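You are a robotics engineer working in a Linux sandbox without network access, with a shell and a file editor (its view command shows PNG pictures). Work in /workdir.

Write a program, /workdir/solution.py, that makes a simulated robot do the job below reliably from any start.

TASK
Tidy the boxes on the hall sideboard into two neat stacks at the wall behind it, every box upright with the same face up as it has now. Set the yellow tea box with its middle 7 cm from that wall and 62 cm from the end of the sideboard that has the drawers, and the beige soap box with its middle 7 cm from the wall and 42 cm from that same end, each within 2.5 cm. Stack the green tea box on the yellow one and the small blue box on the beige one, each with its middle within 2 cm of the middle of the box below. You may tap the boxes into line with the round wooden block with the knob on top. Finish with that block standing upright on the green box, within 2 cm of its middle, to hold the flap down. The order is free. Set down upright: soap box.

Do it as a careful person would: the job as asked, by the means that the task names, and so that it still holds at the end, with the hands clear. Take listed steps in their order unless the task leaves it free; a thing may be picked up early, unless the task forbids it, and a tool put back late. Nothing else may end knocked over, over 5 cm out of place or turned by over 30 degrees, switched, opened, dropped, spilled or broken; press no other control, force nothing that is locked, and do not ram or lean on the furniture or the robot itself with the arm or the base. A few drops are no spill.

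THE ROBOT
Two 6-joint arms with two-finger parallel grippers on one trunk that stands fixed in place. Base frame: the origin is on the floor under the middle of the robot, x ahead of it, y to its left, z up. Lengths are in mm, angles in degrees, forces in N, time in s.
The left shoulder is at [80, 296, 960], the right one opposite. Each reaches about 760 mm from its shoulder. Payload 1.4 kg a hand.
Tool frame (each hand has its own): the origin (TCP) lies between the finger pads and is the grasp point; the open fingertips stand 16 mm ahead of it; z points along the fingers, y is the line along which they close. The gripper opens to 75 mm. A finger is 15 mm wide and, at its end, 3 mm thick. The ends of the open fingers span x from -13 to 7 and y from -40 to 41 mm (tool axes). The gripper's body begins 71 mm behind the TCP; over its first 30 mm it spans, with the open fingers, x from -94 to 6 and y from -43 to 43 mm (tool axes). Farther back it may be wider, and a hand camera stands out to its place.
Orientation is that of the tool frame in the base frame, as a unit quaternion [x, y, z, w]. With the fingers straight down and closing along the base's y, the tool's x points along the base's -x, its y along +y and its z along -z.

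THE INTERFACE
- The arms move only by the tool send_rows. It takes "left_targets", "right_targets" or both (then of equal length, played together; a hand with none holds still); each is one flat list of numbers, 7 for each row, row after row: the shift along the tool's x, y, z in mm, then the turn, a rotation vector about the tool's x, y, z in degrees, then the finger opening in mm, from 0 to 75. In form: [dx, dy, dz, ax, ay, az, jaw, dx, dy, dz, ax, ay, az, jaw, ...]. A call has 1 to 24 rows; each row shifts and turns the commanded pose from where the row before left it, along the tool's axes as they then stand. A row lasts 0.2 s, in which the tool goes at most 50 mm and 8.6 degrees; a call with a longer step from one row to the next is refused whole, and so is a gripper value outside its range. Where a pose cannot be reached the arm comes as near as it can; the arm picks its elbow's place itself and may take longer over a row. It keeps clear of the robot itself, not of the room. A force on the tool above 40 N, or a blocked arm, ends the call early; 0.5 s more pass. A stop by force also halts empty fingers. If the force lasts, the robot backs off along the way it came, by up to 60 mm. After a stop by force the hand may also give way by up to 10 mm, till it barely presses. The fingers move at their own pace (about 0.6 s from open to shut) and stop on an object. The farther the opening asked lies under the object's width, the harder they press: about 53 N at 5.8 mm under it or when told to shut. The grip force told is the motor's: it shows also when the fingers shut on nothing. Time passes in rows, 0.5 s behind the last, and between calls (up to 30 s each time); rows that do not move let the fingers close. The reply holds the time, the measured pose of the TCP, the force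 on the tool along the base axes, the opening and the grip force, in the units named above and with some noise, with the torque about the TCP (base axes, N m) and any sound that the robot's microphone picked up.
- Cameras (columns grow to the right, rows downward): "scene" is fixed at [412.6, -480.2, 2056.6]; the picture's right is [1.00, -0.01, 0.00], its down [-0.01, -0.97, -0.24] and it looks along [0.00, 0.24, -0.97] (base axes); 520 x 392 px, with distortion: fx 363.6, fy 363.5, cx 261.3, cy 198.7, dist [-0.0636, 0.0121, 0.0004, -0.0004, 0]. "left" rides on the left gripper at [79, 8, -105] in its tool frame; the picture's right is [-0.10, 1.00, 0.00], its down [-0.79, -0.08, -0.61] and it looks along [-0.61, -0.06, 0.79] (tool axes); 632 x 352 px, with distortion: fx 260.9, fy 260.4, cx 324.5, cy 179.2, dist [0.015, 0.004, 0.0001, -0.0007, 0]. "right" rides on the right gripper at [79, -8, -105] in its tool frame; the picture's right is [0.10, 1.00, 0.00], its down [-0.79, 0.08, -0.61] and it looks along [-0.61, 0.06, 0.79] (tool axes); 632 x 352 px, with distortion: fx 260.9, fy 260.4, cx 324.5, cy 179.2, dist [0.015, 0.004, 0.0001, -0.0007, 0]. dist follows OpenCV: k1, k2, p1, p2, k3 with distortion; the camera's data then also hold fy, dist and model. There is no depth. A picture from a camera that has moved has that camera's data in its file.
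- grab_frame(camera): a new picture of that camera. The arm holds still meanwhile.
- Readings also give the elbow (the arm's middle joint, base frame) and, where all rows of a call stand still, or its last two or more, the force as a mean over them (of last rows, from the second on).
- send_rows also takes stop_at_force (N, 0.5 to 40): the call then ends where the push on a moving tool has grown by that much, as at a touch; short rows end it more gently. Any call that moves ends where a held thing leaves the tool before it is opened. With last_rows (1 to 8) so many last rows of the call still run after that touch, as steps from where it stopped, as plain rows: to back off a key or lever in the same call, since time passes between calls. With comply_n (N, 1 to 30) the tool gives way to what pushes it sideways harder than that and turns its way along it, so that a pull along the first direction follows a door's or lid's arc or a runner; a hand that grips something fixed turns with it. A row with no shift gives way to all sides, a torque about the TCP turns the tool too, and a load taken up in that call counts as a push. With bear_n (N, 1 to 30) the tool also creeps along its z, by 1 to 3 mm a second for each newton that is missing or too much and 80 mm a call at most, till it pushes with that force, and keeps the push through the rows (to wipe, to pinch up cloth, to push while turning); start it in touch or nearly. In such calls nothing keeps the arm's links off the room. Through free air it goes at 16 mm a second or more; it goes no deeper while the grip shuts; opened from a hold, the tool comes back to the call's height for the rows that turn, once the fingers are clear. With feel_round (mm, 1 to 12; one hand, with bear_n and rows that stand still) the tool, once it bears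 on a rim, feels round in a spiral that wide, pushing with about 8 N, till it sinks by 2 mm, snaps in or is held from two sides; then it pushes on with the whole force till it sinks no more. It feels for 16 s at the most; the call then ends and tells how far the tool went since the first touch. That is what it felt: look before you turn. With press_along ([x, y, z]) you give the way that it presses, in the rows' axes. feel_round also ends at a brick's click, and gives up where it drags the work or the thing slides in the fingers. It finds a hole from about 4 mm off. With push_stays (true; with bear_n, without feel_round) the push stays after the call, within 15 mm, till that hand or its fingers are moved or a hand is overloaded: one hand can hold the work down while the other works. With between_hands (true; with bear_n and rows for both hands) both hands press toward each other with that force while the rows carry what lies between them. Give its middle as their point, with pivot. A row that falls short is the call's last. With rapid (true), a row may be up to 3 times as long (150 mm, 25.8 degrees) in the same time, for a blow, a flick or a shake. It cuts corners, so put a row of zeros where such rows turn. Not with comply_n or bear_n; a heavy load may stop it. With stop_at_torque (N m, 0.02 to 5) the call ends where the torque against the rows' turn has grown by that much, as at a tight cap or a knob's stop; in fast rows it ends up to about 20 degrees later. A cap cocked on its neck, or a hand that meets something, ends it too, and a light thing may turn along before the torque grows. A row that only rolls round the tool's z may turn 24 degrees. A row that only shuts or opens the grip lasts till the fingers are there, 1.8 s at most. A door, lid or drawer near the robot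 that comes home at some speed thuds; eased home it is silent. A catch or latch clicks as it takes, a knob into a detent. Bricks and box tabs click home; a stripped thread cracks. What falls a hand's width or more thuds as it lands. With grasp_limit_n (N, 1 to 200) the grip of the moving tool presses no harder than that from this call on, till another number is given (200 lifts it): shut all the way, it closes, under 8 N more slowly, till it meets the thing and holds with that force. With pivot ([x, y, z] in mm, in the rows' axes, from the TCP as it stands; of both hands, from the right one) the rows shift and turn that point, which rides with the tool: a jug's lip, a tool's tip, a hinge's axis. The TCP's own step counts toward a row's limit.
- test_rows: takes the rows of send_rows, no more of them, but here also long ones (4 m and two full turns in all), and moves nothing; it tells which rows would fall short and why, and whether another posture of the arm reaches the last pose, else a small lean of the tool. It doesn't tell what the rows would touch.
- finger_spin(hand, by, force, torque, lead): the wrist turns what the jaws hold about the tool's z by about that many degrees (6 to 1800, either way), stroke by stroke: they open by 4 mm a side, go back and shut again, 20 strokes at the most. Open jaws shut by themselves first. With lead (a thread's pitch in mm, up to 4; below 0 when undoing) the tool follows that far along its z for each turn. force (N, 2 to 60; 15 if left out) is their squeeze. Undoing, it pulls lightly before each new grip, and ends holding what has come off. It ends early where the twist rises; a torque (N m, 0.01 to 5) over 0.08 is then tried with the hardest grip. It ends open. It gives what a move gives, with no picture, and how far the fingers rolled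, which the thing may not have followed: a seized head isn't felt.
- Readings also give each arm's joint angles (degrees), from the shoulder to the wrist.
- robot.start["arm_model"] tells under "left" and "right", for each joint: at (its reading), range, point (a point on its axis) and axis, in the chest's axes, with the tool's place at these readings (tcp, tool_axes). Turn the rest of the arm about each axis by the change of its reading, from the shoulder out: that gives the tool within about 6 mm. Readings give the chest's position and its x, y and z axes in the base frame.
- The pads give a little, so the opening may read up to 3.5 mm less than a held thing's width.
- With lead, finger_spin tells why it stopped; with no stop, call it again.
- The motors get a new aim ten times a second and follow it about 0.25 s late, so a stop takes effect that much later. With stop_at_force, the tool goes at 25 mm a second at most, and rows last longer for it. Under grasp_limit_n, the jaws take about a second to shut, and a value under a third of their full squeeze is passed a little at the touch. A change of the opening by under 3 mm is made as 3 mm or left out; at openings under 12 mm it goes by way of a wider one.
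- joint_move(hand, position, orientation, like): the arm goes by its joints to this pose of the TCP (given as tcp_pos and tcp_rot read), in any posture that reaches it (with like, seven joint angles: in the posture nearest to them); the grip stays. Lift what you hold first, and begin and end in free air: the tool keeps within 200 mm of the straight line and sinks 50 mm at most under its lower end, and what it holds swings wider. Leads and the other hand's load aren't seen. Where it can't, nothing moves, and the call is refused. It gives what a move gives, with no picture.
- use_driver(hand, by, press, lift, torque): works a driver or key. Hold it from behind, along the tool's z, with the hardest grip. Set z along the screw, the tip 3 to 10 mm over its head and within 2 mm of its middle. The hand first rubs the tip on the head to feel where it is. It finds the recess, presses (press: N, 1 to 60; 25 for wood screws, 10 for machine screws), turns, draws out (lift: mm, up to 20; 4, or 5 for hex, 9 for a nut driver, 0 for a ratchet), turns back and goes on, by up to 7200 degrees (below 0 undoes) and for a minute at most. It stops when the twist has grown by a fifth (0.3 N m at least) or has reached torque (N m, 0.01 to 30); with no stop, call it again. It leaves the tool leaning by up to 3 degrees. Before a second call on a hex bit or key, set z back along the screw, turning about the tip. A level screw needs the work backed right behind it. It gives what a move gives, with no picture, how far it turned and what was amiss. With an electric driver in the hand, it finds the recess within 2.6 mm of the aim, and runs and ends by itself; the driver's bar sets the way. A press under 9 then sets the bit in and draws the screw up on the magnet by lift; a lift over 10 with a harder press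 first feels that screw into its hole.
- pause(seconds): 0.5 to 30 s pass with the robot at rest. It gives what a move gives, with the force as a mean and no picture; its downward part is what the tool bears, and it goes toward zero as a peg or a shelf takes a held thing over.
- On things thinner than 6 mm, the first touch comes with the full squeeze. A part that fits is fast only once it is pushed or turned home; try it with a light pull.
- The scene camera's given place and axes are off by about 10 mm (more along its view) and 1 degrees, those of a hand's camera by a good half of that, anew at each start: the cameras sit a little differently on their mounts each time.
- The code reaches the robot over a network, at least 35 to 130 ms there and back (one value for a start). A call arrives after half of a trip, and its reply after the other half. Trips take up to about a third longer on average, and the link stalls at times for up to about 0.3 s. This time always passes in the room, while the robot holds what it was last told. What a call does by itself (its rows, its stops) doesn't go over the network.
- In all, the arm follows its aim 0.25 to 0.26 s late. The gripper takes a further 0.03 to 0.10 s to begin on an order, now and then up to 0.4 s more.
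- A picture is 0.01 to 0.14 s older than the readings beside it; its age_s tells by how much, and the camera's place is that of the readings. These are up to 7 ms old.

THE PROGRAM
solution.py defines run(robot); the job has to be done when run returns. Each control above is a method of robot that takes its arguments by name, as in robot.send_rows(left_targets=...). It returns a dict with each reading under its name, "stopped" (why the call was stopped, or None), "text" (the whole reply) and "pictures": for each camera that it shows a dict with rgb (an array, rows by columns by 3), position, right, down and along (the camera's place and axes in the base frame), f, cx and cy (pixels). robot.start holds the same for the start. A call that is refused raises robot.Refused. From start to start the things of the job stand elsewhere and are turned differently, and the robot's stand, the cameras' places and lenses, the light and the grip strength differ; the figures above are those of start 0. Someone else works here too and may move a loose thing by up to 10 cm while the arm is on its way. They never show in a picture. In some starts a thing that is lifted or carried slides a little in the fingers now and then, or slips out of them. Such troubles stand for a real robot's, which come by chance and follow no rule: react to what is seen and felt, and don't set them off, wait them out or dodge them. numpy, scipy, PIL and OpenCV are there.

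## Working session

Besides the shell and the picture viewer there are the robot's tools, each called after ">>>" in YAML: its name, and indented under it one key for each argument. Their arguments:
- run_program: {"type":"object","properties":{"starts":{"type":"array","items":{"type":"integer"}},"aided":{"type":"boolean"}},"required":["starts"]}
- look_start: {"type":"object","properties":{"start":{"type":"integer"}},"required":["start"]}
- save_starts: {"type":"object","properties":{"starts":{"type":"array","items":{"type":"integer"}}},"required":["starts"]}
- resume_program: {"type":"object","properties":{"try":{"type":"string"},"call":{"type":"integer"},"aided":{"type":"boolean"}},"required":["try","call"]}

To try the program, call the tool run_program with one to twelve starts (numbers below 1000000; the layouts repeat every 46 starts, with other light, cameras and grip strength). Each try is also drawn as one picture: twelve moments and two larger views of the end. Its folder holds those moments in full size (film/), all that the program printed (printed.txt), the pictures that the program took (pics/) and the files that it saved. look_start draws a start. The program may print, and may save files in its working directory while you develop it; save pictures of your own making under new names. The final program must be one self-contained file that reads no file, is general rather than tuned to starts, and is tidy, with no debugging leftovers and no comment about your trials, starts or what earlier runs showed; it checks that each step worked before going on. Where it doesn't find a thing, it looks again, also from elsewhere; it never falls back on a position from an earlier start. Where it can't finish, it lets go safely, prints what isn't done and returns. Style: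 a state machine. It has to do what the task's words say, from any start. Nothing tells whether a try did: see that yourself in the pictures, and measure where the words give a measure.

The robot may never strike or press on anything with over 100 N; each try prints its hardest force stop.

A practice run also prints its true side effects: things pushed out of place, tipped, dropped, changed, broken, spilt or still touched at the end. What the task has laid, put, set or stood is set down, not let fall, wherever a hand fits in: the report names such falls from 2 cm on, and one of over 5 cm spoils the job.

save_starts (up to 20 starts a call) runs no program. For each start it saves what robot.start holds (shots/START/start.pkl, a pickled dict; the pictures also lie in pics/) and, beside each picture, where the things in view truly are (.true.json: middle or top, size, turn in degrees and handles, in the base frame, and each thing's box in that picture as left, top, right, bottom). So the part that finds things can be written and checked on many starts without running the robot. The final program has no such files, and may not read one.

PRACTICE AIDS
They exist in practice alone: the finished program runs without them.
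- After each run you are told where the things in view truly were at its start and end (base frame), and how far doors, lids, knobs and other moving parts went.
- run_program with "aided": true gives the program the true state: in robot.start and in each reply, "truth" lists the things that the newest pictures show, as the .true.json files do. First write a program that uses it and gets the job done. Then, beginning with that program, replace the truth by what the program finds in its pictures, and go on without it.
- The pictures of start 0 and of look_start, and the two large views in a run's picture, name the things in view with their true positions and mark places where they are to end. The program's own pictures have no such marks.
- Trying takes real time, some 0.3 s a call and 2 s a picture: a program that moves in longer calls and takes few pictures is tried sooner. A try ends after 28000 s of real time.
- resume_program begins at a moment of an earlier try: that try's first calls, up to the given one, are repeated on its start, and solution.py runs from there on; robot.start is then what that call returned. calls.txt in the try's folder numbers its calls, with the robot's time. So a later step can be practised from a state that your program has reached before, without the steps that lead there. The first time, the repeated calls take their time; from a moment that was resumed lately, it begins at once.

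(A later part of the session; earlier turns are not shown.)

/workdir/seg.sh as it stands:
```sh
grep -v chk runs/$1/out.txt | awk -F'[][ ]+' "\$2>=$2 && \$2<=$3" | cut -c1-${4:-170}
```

>>> run_program:
  starts: [38,30,92,93,94,95,96,97,98,99,100,101]
  aided: true

```text
start 38: the program ran to its end; ended at 319 s after 193 calls; force stops 0; side effects: none; picture: runs/018_start38/film.png
truly, at the start (base frame, mm): camomile box middle [434.0, -244.0, 926.0], turned -180.0 degrees; hall sideboard top [480.0, -50.0, 890.0], turned -180.0 degrees; mint tea box middle [419.0, -149.0, 926.0], turned -180.0 degrees; laundry soap bar middle [490.0, 122.0, 920.0], turned -90.0 degrees; dye box middle [421.0, 214.0, 940.0], turned -90.0 degrees; grater pusher middle [452.0, -2.0, 941.0], turned -41.0 degrees; hall bulb drawer middle [415.0, 250.0, 731.0], slid to 0.0 (shut 0.0, open 210.0); hall light switch middle [200.0, -769.0, 1150.0], turned to 8.0 degrees (shut -8.0, open 8.0)
truly, at the end (base frame, mm): camomile box middle [624.0, -109.0, 926.0], turned -180.0 degrees; hall sideboard top [480.0, -50.0, 890.0], turned -180.0 degrees; mint tea box middle [623.0, -106.0, 998.0], turned 178.0 degrees; laundry soap bar middle [627.0, 91.0, 920.0], turned 0.0 degrees; dye box middle [623.0, 91.0, 1000.0], turned 0.0 degrees; grater pusher middle [620.0, -106.0, 1085.0], turned -44.0 degrees
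truly, parts that move: hall bulb drawer slides from 0 (shut) to 210 (open) mm: 0 at the start, 0 to 0 on the way, 0 at the end; hall light switch turns from -8 (shut) to 8 (open) degrees: 8 at the start, 8 to 8 on the way, 8 at the end
soap blue gree* yell gree SLID@143[-0.5 16.6 -0.9] bloc t=319.4

start 30: the program ran to its end; ended at 446 s after 262 calls; force stops 0; side effects: none; picture: runs/018_start30/film.png
truly, at the start (base frame, mm): camomile box middle [462.0, -59.0, 926.0], turned -180.0 degrees; hall sideboard top [530.0, 100.0, 890.0], turned -180.0 degrees; mint tea box middle [456.0, 35.0, 926.0], turned -180.0 degrees; laundry soap bar middle [533.0, 230.0, 920.0], turned -90.0 degrees; dye box middle [453.0, 369.0, 940.0], turned -90.0 degrees; grater pusher middle [378.0, 245.0, 941.0], turned 155.0 degrees; hall bulb drawer middle [465.0, 400.0, 731.0], slid to 0.0 (shut 0.0, open 210.0); hall cupboard right door middle [356.0, -302.0, 482.0], turned to 0.0 degrees (shut 0.0, open 105.0); hall linen drawer middle [465.0, 400.0, 498.0], slid to 0.0 (shut 0.0, open 210.0)
truly, at the end (base frame, mm): camomile box middle [678.0, 37.0, 926.0], turned 179.0 degrees; hall sideboard top [530.0, 100.0, 890.0], turned -180.0 degrees; mint tea box middle [680.0, 35.0, 998.0], turned 180.0 degrees; laundry soap bar middle [681.0, 239.0, 920.0], turned 0.0 degrees; dye box middle [682.0, 239.0, 1000.0], turned -179.0 degrees; grater pusher middle [682.0, 34.0, 1085.0], turned 175.0 degrees
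truly, parts that move: hall bulb drawer slides from 0 (shut) to 210 (open) mm: 0 at the start, 0 to 0 on the way, 0 at the end; hall cupboard right door turns from 0 (shut) to 105 (open) degrees: 0 at the start, 0 to 0 on the way, 0 at the end; hall linen drawer slides from 0 (shut) to 210 (open) mm: 0 at the start, 0 to 0 on the way, 0 at the end; hall light switch turns from -8 (shut) to 8 (open) degrees: 8 at the start, 8 to 8 on the way, 8 at the end
soap* SLID@33[ 3.1 16.7 -0.1] soap blue* blue gree* yell gree bloc t=445.6

start 92: the program ran to its end; ended at 427 s after 254 calls; force stops 0; side effects: none; picture: runs/018_start92/film.png
truly, at the start (base frame, mm): camomile box middle [458.0, -328.0, 926.0], turned -180.0 degrees; hall sideboard top [530.0, -150.0, 890.0], turned -180.0 degrees; mint tea box middle [455.0, -202.0, 926.0], turned -180.0 degrees; laundry soap bar middle [585.0, -21.0, 920.0], turned -90.0 degrees; dye box middle [462.0, 111.0, 940.0], turned -90.0 degrees; grater pusher middle [424.0, -102.0, 941.0], turned 11.0 degrees; hall bulb drawer middle [465.0, 150.0, 731.0], slid to 0.0 (shut 0.0, open 210.0); moth paper box middle [423.0, -409.0, 560.0], turned -92.0 degrees; moth paper box middle [482.0, -404.0, 560.0], turned -91.0 degrees; hall cupboard left door middle [356.0, -252.0, 482.0], turned to 0.0 degrees (shut 0.0, open 105.0); hall linen drawer middle [465.0, 150.0, 498.0], slid to 0.0 (shut 0.0, open 210.0); hall cupboard right door middle [356.0, -552.0, 482.0], turned to 0.0 degrees (shut 0.0, open 105.0)
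truly, at the end (base frame, mm): camomile box middle [676.0, -207.0, 926.0], turned -179.0 degrees; hall sideboard top [530.0, -150.0, 890.0], turned -180.0 degrees; mint tea box middle [676.0, -206.0, 998.0], turned -180.0 degrees; laundry soap bar middle [673.0, -7.0, 920.0], turned 180.0 degrees; dye box middle [674.0, -6.0, 1000.0], turned -179.0 degrees; grater pusher middle [680.0, -207.0, 1085.0], turned 27.0 degrees; hall bulb drawer middle [465.0, 150.0, 731.0], slid to 0.0 (shut 0.0, open 210.0)
truly, parts that move: hall bulb drawer slides from 0 (shut) to 210 (open) mm: 0 at the start, 0 to 0 on the way, 0 at the end; hall cupboard left door turns from 0 (shut) to 105 (open) degrees: 0 at the start, 0 to 0 on the way, 0 at the end; hall linen drawer slides from 0 (shut) to 210 (open) mm: 0 at the start, 0 to 0 on the way, 0 at the end; hall cupboard right door turns from 0 (shut) to 105 (open) degrees: 0 at the start, 0 to 0 on the way, 0 at the end
soap* soap blue bloc* MOVED@106 (approach>WITHDRAW@106) bloc* gree* yell gree bloc t=427.1

start 93: the program ran to its end; ended at 415 s after 248 calls; force stops 0; side effects: none; picture: runs/018_start93/film.png
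truly, at the start (base frame, mm): camomile box middle [463.0, -68.0, 926.0], turned -180.0 degrees; hall sideboard top [530.0, 100.0, 890.0], turned -180.0 degrees; mint tea box middle [464.0, 39.0, 926.0], turned -180.0 degrees; laundry soap bar middle [568.0, 265.0, 920.0], turned -90.0 degrees; dye box middle [454.0, 349.0, 940.0], turned -90.0 degrees; grater pusher middle [360.0, 231.0, 941.0], turned 31.0 degrees; hall bulb drawer middle [465.0, 400.0, 731.0], slid to 0.0 (shut 0.0, open 210.0); hall cupboard right door middle [356.0, -302.0, 482.0], turned to 0.0 degrees (shut 0.0, open 105.0); hall linen drawer middle [465.0, 400.0, 498.0], slid to 0.0 (shut 0.0, open 210.0)
truly, at the end (base frame, mm): camomile box middle [678.0, 40.0, 926.0], turned 179.0 degrees; hall sideboard top [530.0, 100.0, 890.0], turned -180.0 degrees; mint tea box middle [674.0, 41.0, 998.0], turned 179.0 degrees; laundry soap bar middle [679.0, 242.0, 920.0], turned 1.0 degrees; dye box middle [680.0, 242.0, 1000.0], turned -178.0 degrees; grater pusher middle [675.0, 43.0, 1085.0], turned -12.0 degrees
truly, parts that move: hall bulb drawer slides from 0 (shut) to 210 (open) mm: 0 at the start, 0 to 0 on the way, 0 at the end; hall cupboard right door turns from 0 (shut) to 105 (open) degrees: 0 at the start, 0 to 0 on the way, 0 at the end; hall linen drawer slides from 0 (shut) to 210 (open) mm: 0 at the start, 0 to 0 on the way, 0 at the end; hall light switch turns from -8 (shut) to 8 (open) degrees: 8 at the start, 8 to 8 on the way, 8 at the end
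soap* soap blue* blue gree* yell gree bloc t=415.3

start 94: the program ran to its end; ended at 511 s after 279 calls; force stops 0; side effects: none; picture: runs/018_start94/film.png
truly, at the start (base frame, mm): camomile box middle [456.0, -260.0, 926.0], turned -180.0 degrees; hall sideboard top [530.0, -100.0, 890.0], turned -180.0 degrees; mint tea box middle [483.0, -181.0, 926.0], turned -180.0 degrees; laundry soap bar middle [405.0, 147.0, 920.0], turned -90.0 degrees; dye box middle [468.0, 181.0, 940.0], turned -90.0 degrees; grater pusher middle [397.0, -88.0, 941.0], turned -150.0 degrees; hall bulb drawer middle [465.0, 200.0, 731.0], slid to 0.0 (shut 0.0, open 210.0); moth paper box middle [423.0, -359.0, 560.0], turned -92.0 degrees; moth paper box middle [482.0, -354.0, 560.0], turned -91.0 degrees; hall cupboard right door middle [356.0, -502.0, 482.0], turned to 0.0 degrees (shut 0.0, open 105.0); hall linen drawer middle [465.0, 200.0, 498.0], slid to 0.0 (shut 0.0, open 210.0); hall cupboard left door middle [356.0, -202.0, 482.0], turned to 0.0 degrees (shut 0.0, open 105.0)
truly, at the end (base frame, mm): camomile box middle [677.0, -157.0, 926.0], turned -179.0 degrees; hall sideboard top [530.0, -100.0, 890.0], turned -180.0 degrees; mint tea box middle [684.0, -161.0, 998.0], turned -177.0 degrees; laundry soap bar middle [678.0, 42.0, 920.0], turned 0.0 degrees; dye box middle [678.0, 42.0, 1000.0], turned 180.0 degrees; grater pusher middle [687.0, -161.0, 1085.0], turned -164.0 degrees
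truly, parts that move: hall bulb drawer slides from 0 (shut) to 210 (open) mm: 0 at the start, 0 to 0 on the way, 0 at the end; hall cupboard right door turns from 0 (shut) to 105 (open) degrees: 0 at the start, 0 to 0 on the way, 0 at the end; hall linen drawer slides from 0 (shut) to 210 (open) mm: 0 at the start, 0 to 0 on the way, 0 at the end; hall cupboard left door turns from 0 (shut) to 105 (open) degrees: 0 at the start, 0 to 0 on the way, 0 at the end
blue* SLID@37[-0.  16.6  0. ] soap blue bloc* gree* yell gree bloc SLID@231[-0.2 25.4 -1.5] bloc t=511.1

start 95: the program ran to its end; ended at 457 s after 259 calls; force stops 0; side effects: none; picture: runs/018_start95/film.png
truly, at the start (base frame, mm): camomile box middle [475.0, -276.0, 926.0], turned -180.0 degrees; hall sideboard top [530.0, -100.0, 890.0], turned -180.0 degrees; mint tea box middle [468.0, -194.0, 926.0], turned -180.0 degrees; laundry soap bar middle [506.0, 22.0, 920.0], turned -90.0 degrees; dye box middle [466.0, 165.0, 940.0], turned -90.0 degrees; grater pusher middle [429.0, -95.0, 941.0], turned 158.0 degrees; hall bulb drawer middle [465.0, 200.0, 731.0], slid to 0.0 (shut 0.0, open 210.0); hall cupboard right door middle [356.0, -502.0, 482.0], turned to 0.0 degrees (shut 0.0, open 105.0); hall linen drawer middle [465.0, 200.0, 498.0], slid to 0.0 (shut 0.0, open 210.0)
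truly, at the end (base frame, mm): camomile box middle [679.0, -160.0, 926.0], turned -180.0 degrees; hall sideboard top [530.0, -100.0, 890.0], turned -180.0 degrees; mint tea box middle [681.0, -160.0, 998.0], turned 179.0 degrees; laundry soap bar middle [679.0, 41.0, 920.0], turned 1.0 degrees; dye box middle [683.0, 40.0, 1000.0], turned 1.0 degrees; grater pusher middle [683.0, -162.0, 1085.0], turned 158.0 degrees; hall bulb drawer middle [465.0, 200.0, 731.0], slid to 0.0 (shut 0.0, open 210.0)
truly, parts that move: hall bulb drawer slides from 0 (shut) to 210 (open) mm: 0 at the start, 0 to 0 on the way, 0 at the end; hall cupboard right door turns from 0 (shut) to 105 (open) degrees: 0 at the start, 0 to 0 on the way, 0 at the end; hall linen drawer slides from 0 (shut) to 210 (open) mm: 0 at the start, 0 to 0 on the way, 0 at the end
blue* soap blue bloc* gree* yell gree bloc t=457.3

start 96: the program ran to its end; ended at 516 s after 287 calls; force stops 0; side effects: none; picture: runs/018_start96/film.png
truly, at the start (base frame, mm): camomile box middle [467.0, -172.0, 926.0], turned -180.0 degrees; hall sideboard top [530.0, 0.0, 890.0], turned -180.0 degrees; mint tea box middle [451.0, -74.0, 926.0], turned -180.0 degrees; laundry soap bar middle [519.0, 272.0, 920.0], turned -90.0 degrees; dye box middle [455.0, 261.0, 940.0], turned -90.0 degrees; grater pusher middle [367.0, 131.0, 941.0], turned 58.0 degrees; hall bulb drawer middle [465.0, 300.0, 731.0], slid to 0.0 (shut 0.0, open 210.0); moth paper box middle [423.0, -259.0, 560.0], turned -92.0 degrees; moth paper box middle [482.0, -254.0, 560.0], turned -91.0 degrees; hall linen drawer middle [465.0, 300.0, 498.0], slid to 0.0 (shut 0.0, open 210.0); hall cupboard left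 door middle [356.0, -102.0, 482.0], turned to 0.0 degrees (shut 0.0, open 105.0); hall cupboard right door middle [356.0, -402.0, 482.0], turned to 0.0 degrees (shut 0.0, open 105.0)
truly, at the end (base frame, mm): camomile box middle [680.0, -60.0, 926.0], turned -179.0 degrees; hall sideboard top [530.0, 0.0, 890.0], turned -180.0 degrees; mint tea box middle [680.0, -60.0, 998.0], turned -179.0 degrees; laundry soap bar middle [684.0, 139.0, 920.0], turned 1.0 degrees; dye box middle [686.0, 138.0, 1000.0], turned 1.0 degrees; grater pusher middle [678.0, -60.0, 1085.0], turned 24.0 degrees
truly, parts that move: hall bulb drawer slides from 0 (shut) to 210 (open) mm: 0 at the start, 0 to 0 on the way, 0 at the end; hall linen drawer slides from 0 (shut) to 210 (open) mm: 0 at the start, 0 to 0 on the way, 0 at the end; hall cupboard left door turns from 0 (shut) to 105 (open) degrees: 0 at the start, 0 to 0 on the way, 0 at the end; hall cupboard right door turns from 0 (shut) to 105 (open) degrees: 0 at the start, 0 to 0 on the way, 0 at the end; hall light switch turns from -8 (shut) to 8 (open) degrees: 8 at the start, 8 to 8 on the way, 8 at the end
blue* soap* soap blue bloc* gree* SLID@172[0.  7.1 6.9] yell gree bloc SLID@266[0.4 9.8 2.9] t=516.3

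start 97: the program ran to its end; ended at 495 s after 273 calls; force stops 0; side effects: none; picture: runs/018_start97/film.png
truly, at the start (base frame, mm): camomile box middle [459.0, -133.0, 926.0], turned -180.0 degrees; hall sideboard top [530.0, 100.0, 890.0], turned -180.0 degrees; mint tea box middle [477.0, -9.0, 926.0], turned -180.0 degrees; laundry soap bar middle [390.0, 254.0, 920.0], turned -90.0 degrees; dye box middle [478.0, 380.0, 940.0], turned -90.0 degrees; grater pusher middle [430.0, 99.0, 941.0], turned -16.0 degrees; hall bulb drawer middle [465.0, 400.0, 731.0], slid to 0.0 (shut 0.0, open 210.0); hall cupboard right door middle [356.0, -302.0, 482.0], turned to 0.0 degrees (shut 0.0, open 105.0); hall linen drawer middle [465.0, 400.0, 498.0], slid to 0.0 (shut 0.0, open 210.0)
truly, at the end (base frame, mm): camomile box middle [679.0, 41.0, 926.0], turned 179.0 degrees; hall sideboard top [530.0, 100.0, 890.0], turned -180.0 degrees; mint tea box middle [680.0, 41.0, 998.0], turned 179.0 degrees; laundry soap bar middle [675.0, 240.0, 920.0], turned 1.0 degrees; dye box middle [673.0, 241.0, 1000.0], turned -179.0 degrees; grater pusher middle [682.0, 37.0, 1085.0], turned -39.0 degrees
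truly, parts that move: hall bulb drawer slides from 0 (shut) to 210 (open) mm: 0 at the start, 0 to 0 on the way, 0 at the end; hall cupboard right door turns from 0 (shut) to 105 (open) degrees: 0 at the start, 0 to 0 on the way, 0 at the end; hall linen drawer slides from 0 (shut) to 210 (open) mm: 0 at the start, 0 to 0 on the way, 0 at the end
soap* soap blue* blue bloc* gree* yell gree bloc t=494.6

start 98: the program ran to its end; ended at 432 s after 257 calls; force stops 0; side effects: none; picture: runs/018_start98/film.png
truly, at the start (base frame, mm): camomile box middle [484.0, -178.0, 926.0], turned -180.0 degrees; hall sideboard top [530.0, 0.0, 890.0], turned -180.0 degrees; mint tea box middle [452.0, -69.0, 926.0], turned -180.0 degrees; laundry soap bar middle [530.0, 181.0, 920.0], turned -90.0 degrees; dye box middle [468.0, 267.0, 940.0], turned -90.0 degrees; grater pusher middle [544.0, 80.0, 941.0], turned 148.0 degrees; hall bulb drawer middle [465.0, 300.0, 731.0], slid to 0.0 (shut 0.0, open 210.0); moth paper box middle [423.0, -259.0, 560.0], turned -92.0 degrees; moth paper box middle [482.0, -254.0, 560.0], turned -91.0 degrees; hall linen drawer middle [465.0, 300.0, 498.0], slid to 0.0 (shut 0.0, open 210.0); hall cupboard left door middle [356.0, -102.0, 482.0], turned to 0.0 degrees (shut 0.0, open 105.0); hall cupboard right door middle [356.0, -402.0, 482.0], turned to 0.0 degrees (shut 0.0, open 105.0)
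truly, at the end (base frame, mm): camomile box middle [676.0, -57.0, 926.0], turned -180.0 degrees; hall sideboard top [530.0, 0.0, 890.0], turned -180.0 degrees; mint tea box middle [672.0, -58.0, 998.0], turned 180.0 degrees; laundry soap bar middle [683.0, 139.0, 920.0], turned 0.0 degrees; dye box middle [684.0, 137.0, 1000.0], turned 0.0 degrees; grater pusher middle [673.0, -59.0, 1085.0], turned 104.0 degrees
truly, parts that move: hall bulb drawer slides from 0 (shut) to 210 (open) mm: 0 at the start, 0 to 0 on the way, 0 at the end; hall linen drawer slides from 0 (shut) to 210 (open) mm: 0 at the start, 0 to 0 on the way, 0 at the end; hall cupboard left door turns from 0 (shut) to 105 (open) degrees: 0 at the start, 0 to 0 on the way, 0 at the end; hall cupboard right door turns from 0 (shut) to 105 (open) degrees: 0 at the start, 0 to 0 on the way, 0 at the end; hall light switch turns from -8 (shut) to 8 (open) degrees: 8 at the start, 8 to 8 on the way, 8 at the end
blue* soap blue gree* yell gree bloc* bloc t=431.6

start 99: the program ran to its end; ended at 460 s after 269 calls; force stops 0; side effects: none; picture: runs/018_start99/film.png
truly, at the start (base frame, mm): camomile box middle [482.0, -200.0, 926.0], turned -180.0 degrees; hall sideboard top [530.0, 0.0, 890.0], turned -180.0 degrees; mint tea box middle [475.0, 25.0, 926.0], turned -180.0 degrees; laundry soap bar middle [527.0, 185.0, 920.0], turned -90.0 degrees; dye box middle [480.0, 256.0, 940.0], turned -90.0 degrees; grater pusher middle [365.0, -63.0, 941.0], turned -176.0 degrees; hall bulb drawer middle [465.0, 300.0, 731.0], slid to 0.0 (shut 0.0, open 210.0); moth paper box middle [423.0, -259.0, 560.0], turned -92.0 degrees; moth paper box middle [482.0, -254.0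, 560.0], turned -91.0 degrees; hall linen drawer middle [465.0, 300.0, 498.0], slid to 0.0 (shut 0.0, open 210.0); hall cupboard left door middle [356.0, -102.0, 482.0], turned to 0.0 degrees (shut 0.0, open 105.0); hall cupboard right door middle [356.0, -402.0, 482.0], turned to 0.0 degrees (shut 0.0, open 105.0)
truly, at the end (base frame, mm): camomile box middle [674.0, -59.0, 926.0], turned -178.0 degrees; hall sideboard top [530.0, 0.0, 890.0], turned -180.0 degrees; mint tea box middle [669.0, -55.0, 998.0], turned -178.0 degrees; laundry soap bar middle [676.0, 140.0, 920.0], turned 0.0 degrees; dye box middle [679.0, 141.0, 1000.0], turned 0.0 degrees; grater pusher middle [667.0, -55.0, 1085.0], turned 137.0 degrees
truly, parts that move: hall bulb drawer slides from 0 (shut) to 210 (open) mm: 0 at the start, 0 to 0 on the way, 0 at the end; hall linen drawer slides from 0 (shut) to 210 (open) mm: 0 at the start, 0 to 0 on the way, 0 at the end; hall cupboard left door turns from 0 (shut) to 105 (open) degrees: 0 at the start, 0 to 0 on the way, 0 at the end; hall cupboard right door turns from 0 (shut) to 105 (open) degrees: 0 at the start, 0 to 0 on the way, 0 at the end; hall light switch turns from -8 (shut) to 8 (open) degrees: 8 at the start, 8 to 8 on the way, 8 at the end
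blue* soap* soap blue bloc* yell gree MOVED@186 (approach>WITHDRAW@186) gree bloc t=460.4

start 100: the program ran to its end; ended at 520 s after 314 calls; force stops 0; side effects: none; picture: runs/018_start100/film.png
truly, at the start (base frame, mm): camomile box middle [470.0, -208.0, 926.0], turned -180.0 degrees; hall sideboard top [530.0, 0.0, 890.0], turned -180.0 degrees; mint tea box middle [488.0, -84.0, 926.0], turned -180.0 degrees; laundry soap bar middle [567.0, 215.0, 920.0], turned -90.0 degrees; dye box middle [488.0, 249.0, 940.0], turned -90.0 degrees; grater pusher middle [439.0, 10.0, 941.0], turned 46.0 degrees; hall bulb drawer middle [465.0, 300.0, 731.0], slid to 0.0 (shut 0.0, open 210.0); moth paper box middle [423.0, -259.0, 560.0], turned -92.0 degrees; moth paper box middle [482.0, -254.0, 560.0], turned -91.0 degrees; hall linen drawer middle [465.0, 300.0, 498.0], slid to 0.0 (shut 0.0, open 210.0); hall cupboard left door middle [356.0, -102.0, 482.0], turned to 0.0 degrees (shut 0.0, open 105.0); hall cupboard right door middle [356.0, -402.0, 482.0], turned to 0.0 degrees (shut 0.0, open 105.0)
truly, at the end (base frame, mm): camomile box middle [679.0, -60.0, 926.0], turned -179.0 degrees; hall sideboard top [530.0, 0.0, 890.0], turned -180.0 degrees; mint tea box middle [682.0, -61.0, 998.0], turned -179.0 degrees; laundry soap bar middle [676.0, 140.0, 920.0], turned 0.0 degrees; dye box middle [676.0, 140.0, 1000.0], turned 1.0 degrees; grater pusher middle [684.0, -63.0, 1085.0], turned 36.0 degrees; hall bulb drawer middle [465.0, 300.0, 731.0], slid to 0.0 (shut 0.0, open 210.0)
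truly, parts that move: hall bulb drawer slides from 0 (shut) to 210 (open) mm: 0 at the start, 0 to 0 on the way, 0 at the end; hall linen drawer slides from 0 (shut) to 210 (open) mm: 0 at the start, 0 to 0 on the way, 0 at the end; hall cupboard left door turns from 0 (shut) to 105 (open) degrees: 0 at the start, 0 to 0 on the way, 0 at the end; hall cupboard right door turns from 0 (shut) to 105 (open) degrees: 0 at the start, 0 to 0 on the way, 0 at the end
blue* soap* soap MOVED@77 (approach>WITHDRAW@77) soap blue bloc* gree* yell gree bloc* bloc t=519.9

start 101: the program ran to its end; ended at 407 s after 252 calls; force stops 0; side effects: none; picture: runs/018_start101/film.png
truly, at the start (base frame, mm): camomile box middle [479.0, -204.0, 926.0], turned -180.0 degrees; hall sideboard top [530.0, 0.0, 890.0], turned -180.0 degrees; mint tea box middle [467.0, -63.0, 926.0], turned -180.0 degrees; laundry soap bar middle [473.0, 31.0, 920.0], turned -90.0 degrees; dye box middle [486.0, 235.0, 940.0], turned -90.0 degrees; grater pusher middle [551.0, 58.0, 941.0], turned 59.0 degrees; hall bulb drawer middle [465.0, 300.0, 731.0], slid to 0.0 (shut 0.0, open 210.0); moth paper box middle [423.0, -259.0, 560.0], turned -92.0 degrees; moth paper box middle [482.0, -254.0, 560.0], turned -91.0 degrees; hall linen drawer middle [465.0, 300.0, 498.0], slid to 0.0 (shut 0.0, open 210.0); hall cupboard left door middle [356.0, -102.0, 482.0], turned to 0.0 degrees (shut 0.0, open 105.0); hall cupboard right door middle [356.0, -402.0, 482.0], turned to 0.0 degrees (shut 0.0, open 105.0)
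truly, at the end (base frame, mm): camomile box middle [673.0, -60.0, 926.0], turned -179.0 degrees; hall sideboard top [530.0, 0.0, 890.0], turned -180.0 degrees; mint tea box middle [673.0, -61.0, 998.0], turned -179.0 degrees; laundry soap bar middle [671.0, 144.0, 920.0], turned 1.0 degrees; dye box middle [672.0, 145.0, 1000.0], turned 0.0 degrees; grater pusher middle [673.0, -62.0, 1085.0], turned 60.0 degrees; hall bulb drawer middle [465.0, 300.0, 731.0], slid to 0.0 (shut 0.0, open 210.0)
truly, parts that move: hall bulb drawer slides from 0 (shut) to 210 (open) mm: 0 at the start, 0 to 0 on the way, 0 at the end; hall linen drawer slides from 0 (shut) to 210 (open) mm: 0 at the start, 0 to 0 on the way, 0 at the end; hall cupboard left door turns from 0 (shut) to 105 (open) degrees: 0 at the start, 0 to 0 on the way, 0 at the end; hall cupboard right door turns from 0 (shut) to 105 (open) degrees: 0 at the start, 0 to 0 on the way, 0 at the end; hall light switch turns from -8 (shut) to 8 (open) degrees: 8 at the start, 8 to 8 on the way, 8 at the end
blue* soap blue gree* yell gree bloc* bloc t=406.9
```

```bash
cd /workdir && ls runs/018_start96 && cat moves.py | head -30 && python moves.py 018 | cut -c1-200; python moves.py 017 | cut -c1-200
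```

```text
calls.txt
film
film.png
log.pkl
out.txt
pics
printed.txt
solution.py
import pickle,glob,sys,numpy as np
np.set_printoptions(precision=0,suppress=True)
N={'laun':'soap','dye ':'blue','camo':'yell','mint':'gree','grat':'bloc'}
for d in sorted(sum((glob.glob(f'runs/{p}_start*/log.pkl') for p in sys.argv[1:]),[])):
    log=pickle.load(open(d,'rb'));last={};tcp=[];shut=[]
    for i,(n,k,r) in enumerate(log):
        if 'left_tcp_pos' in r: P=np.array([r['left_tcp_pos'],r['right_tcp_pos']]);g=max(r['left_grip_force'],r['right_grip_force'])>5
        tcp.append(P);shut.append(g)
        if n not in('grab_frame','start'): continue
        for t in r.get('truth') or []:
            m=N.get(t['name'][:4])
            if not m: continue
            c=np.array(t['centre'])
            if m in last:
                j,c0,y0=last[m]
                near=min(np.linalg.norm(tcp[q]-c0,axis=1).min() for q in range(j,i+1))
                held=any(shut[q] and min(np.linalg.norm(tcp[q]-cc,axis=1).min() for cc in (c0,c))<70 for q in range(j,i+1))
                if np.linalg.norm(c-c0)>8 and not held:
                    print(d[5:-8],m,j,i,c0,c-c0,'yaw',t['yaw']-y0,'tilt',t['tilt'],'dist',[round(np.linalg.norm(tcp[q]-c0,axis=1).min()) for q in range(j,i+1)],'shut',any(shut[j:i+1]))
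            last[m]=(i,c,t['yaw'])
018_start100 soap 75 77 [569. 198. 920.] [-19. -78.   0.] yaw 2.0 tilt 0 dist [145, 111, 111] shut False
018_start92 bloc 104 106 [ 424. -102.  941.] [ 60. -28.   0.] yaw 0.0 tilt 0 dist [282, 105, 105] shut False
018_start94 gree 228 231 [ 674. -159.  998.] [ 9. -2.  0.] yaw -356.0 tilt 0 dist [417, 190, 115, 115] shut True
018_start99 bloc 17 19 [365. -63. 941.] [ 36. -58.   0.] yaw 0.0 tilt 0 dist [134, 147, 147] shut False
017_start30 bloc 69 71 [378. 245. 941.] [ 69. -25.   0.] yaw 0.0 tilt 0 dist [177, 86, 86] shut False
017_start33 bloc 157 159 [389. -66. 941.] [ -2. -80.   0.] yaw 1.0 tilt 0 dist [293, 149, 149] shut False
017_start34 bloc 186 188 [ 428. -409.  941.] [ 93. -17.   0.] yaw -2.0 tilt 0 dist [141, 110, 110] shut False
```

```bash
cd /workdir && ./seg.sh 018_start96 166 182 200; ./seg.sh 018_start94 228 246 200
```

```text
[166 307.1]    go r 11 [450.9 -67.2 926. ] err [-0.1  0.3  1.9] F [1.0, 1.9, 0.1] w 74.9 0.0
[167 307.1]    loc r sc0.84 n301 soap0.78 yell0.73 gree0.91 e[-2.7 -1.5  0. ] y0 tilt 0/0
[168 308.9]    go r 4 [448.2 -68.8 920.6] err [-1.5 -0.7 -3.2] F [-0.1, -1.2, -1.3] w 74.9 0.0
[169 310.4]    go r 4 [451.5 -67.3 924.7] err [1.8 0.9 0.7] F [3.6, 2.5, 0.9] w 74.9 0.1
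[170 312.4]    go r 2 [451.3 -67.1 924.7] err [1.6 1.1 0.7] F [1.3, 0.5, -0.2] w 60.6 11.5
[170 312.4] GRASP -> LIFT 
[171 314.2]    go r 6 [450.3 -67.3 940.4] err [-1.  -0.3 -2.2] F [1.9, 1.6, -0.1] w 60.6 11.5
[171 314.2] LIFT -> CARRY 
[172 314.2]    held sc0.32 n233 [ 0.   0.4  7.1 -0.9  6.9  1. ]
[173 314.2]    loc r sc0.78 n164 soap0.79 yell0.78 e[-1.3 -2.1  0.3] y-1 tilt 7/6
[174 321.0]    go r 18 [462.2  58.1 952.8] err [-1.   0.4  3. ] F [-5.2, -6.0, -2.3] w 60.6 12.1
[174 321.0] CARRY -> CARRY False e[ -10.5 -125.1  -10.9] y-1 tilt 7/1 [461.4  57.3 890. ] grip[ 1.8  0.4 41.8] p55
[175 321.0]    held sc0.62 n310 [-0.   0.1  0.   0.   0.   0.1]
[176 321.0]    loc r sc0.87 n113 yell0.78 e[ 1.5 -0.4  0.7] y-1 tilt 0/1
[176 321.0] CARRY -> SET_DOWN False e[ 0.5 -1.3  0.4] y-1 tilt 0/1 [461.4  57.3 890. ] grip[ 1.8  0.5 41.9] p55
[177 325.6]    go r 6 [462.3  57.4 938.1] err [-0.8 -0.4  2.3] F [3.8, 4.0, 1.1] w 60.6 12.1
[178 327.4]    go r 6 [463.3  57.3 932.7] err [ 0.1 -0.5  2.8] F [1.0, 0.1, 0.3] w 60.6 11.8
[178 327.4] SET_DOWN -> RELEASE 
[179 328.7]    go r 2 [462.7  57.3 931. ] err [-0.4 -0.5  1.2] F [2.6, 2.6, 1.0] w 74.6 0.1
[180 331.3]    go r 10 [417.6  56.9 991.9] err [ 1.1 -0.  -4.5] F [0.9, 1.5, -0.2] w 74.6 0.1
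[181 331.3]    loc r sc0.78 n451 soap0.55 blue0.69 yell0.90 gree0.91 bloc0.47 e[0.4 0.4 0. ] y0 tilt 0/0
[181 331.3] RELEASE -> WITHDRAW 
[182 335.8]    go r 17 [ 265.5 -290.5 1085.4] err [-1.3 -0.2 -0.4] F [-0.9, -0.5, -2.3] w 74.6 0.2
[228 411.2]    loc r sc0.84 n304 soap0.79 blue0.91 e[0.4 1.1 1.9] y-0 tilt 0/1
[230 421.9]    go r 34 [ 578.  -178.6 1073.3] err [-1.8  0.8  0.8] F [0.5, 0.7, -0.1] w 57.0 24.6
[230 421.9] CARRY -> CARRY True e[-217.8  310.7 -125.3] y0 tilt 1/2 [ 661.7 -157.8 1034. ] grip[-1.6  0.1 20.7] p21
[231 421.9]    held sc0.63 n256 [-0.2  0.1 25.4 -0.9 -1.5 -0.3]
[232 421.9]    loc r sc0.78 n104 blue0.96 gree0.56 e[-2.5  0.4 -3.7] y-0 tilt 2/2
[234 432.4]    go r 26 [ 410.6 -138.8  953.7] err [-1.7  0.3 -0.2] F [-2.2, -0.7, -0.9] w 57.0 24.7
[234 432.4] CARRY -> CARRY False e[165.1 -36.9 126. ] y0 tilt 2/1 [ 414.2 -139.1  890. ] grip[-1.8  0.2 46.1] p20
[235 432.4]    held sc0.32 n305 [-0.3 -0.   0.1  0.  -0.5 -0. ]
[236 432.4]    loc r sc0.91 n162 soap0.91 blue0.87 e[-3.   2.   1.4] y-0 tilt 1/1
[236 432.4] CARRY -> SET_DOWN False e[-2.8  2.   0.4] y-0 tilt 1/1 [ 414.2 -139.1  890. ] grip[-2.1  0.2 46.1] p19
[237 437.9]    go r 6 [ 410.2 -140.1  939.6] err [-1.9 -1.1 -0.4] F [-1.8, -0.8, -1.7] w 57.0 25.1
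[238 439.6]    go r 5 [ 412.2 -139.1  935.8] err [ 0.1 -0.2  1.7] F [-2.3, -1.4, 0.7] w 57.0 24.5
[238 439.6] SET_DOWN -> RELEASE 
[239 440.8]    go r 2 [ 412.2 -139.   935.8] err [ 0.1 -0.1  1.7] F [-1.3, -1.5, 1.0] w 75.0 0.0
[240 443.3]    go r 9 [ 345.5 -138.4  959.3] err [-0.6 -0.   0.3] F [-0.3, -1.0, -1.9] w 75.0 0.1
[241 443.3]    loc r sc0.86 n368 soap0.91 blue0.64 gree0.59 bloc0.78 e[-4.2  2.2  0. ] y-0 tilt 0/0
[241 443.3] RELEASE -> WITHDRAW 
[242 446.7]    go r 11 [ 256.2 -296.1 1073.2] err [-1.4  0.   1.4] F [-0.7, 1.1, -1.3] w 75.0 0.1
[243 447.6] WITHDRAW -> SURVEY 
[244 447.6] SURVEY -> CHOOSE soap e[-0.8  1.6  0. ] y-0 tilt 0/0 | blue e[2.1 0.6 0. ] y1 tilt 0/0 | yell e[ 1. -0.  0.] y-1 tilt 0/0 | gree e[1.1 0.2 0. ] y1 tilt 0/0 | bloc e[-0.4  1.3  0. ] y-0 til
[244 447.6] CHOOSE -> APPROACH bloc:r p24 b0 h20 s0 [ 415.8 -140.9  890. ]>[ 666.3 -160.  1034. ] z18 c5
[245 454.5]    go r 9 [ 379.1 -141.5 1055.1] err [-2.2 -0.6 -4. ] F [-1.4, -2.8, -3.7] w 75.0 0.1
```

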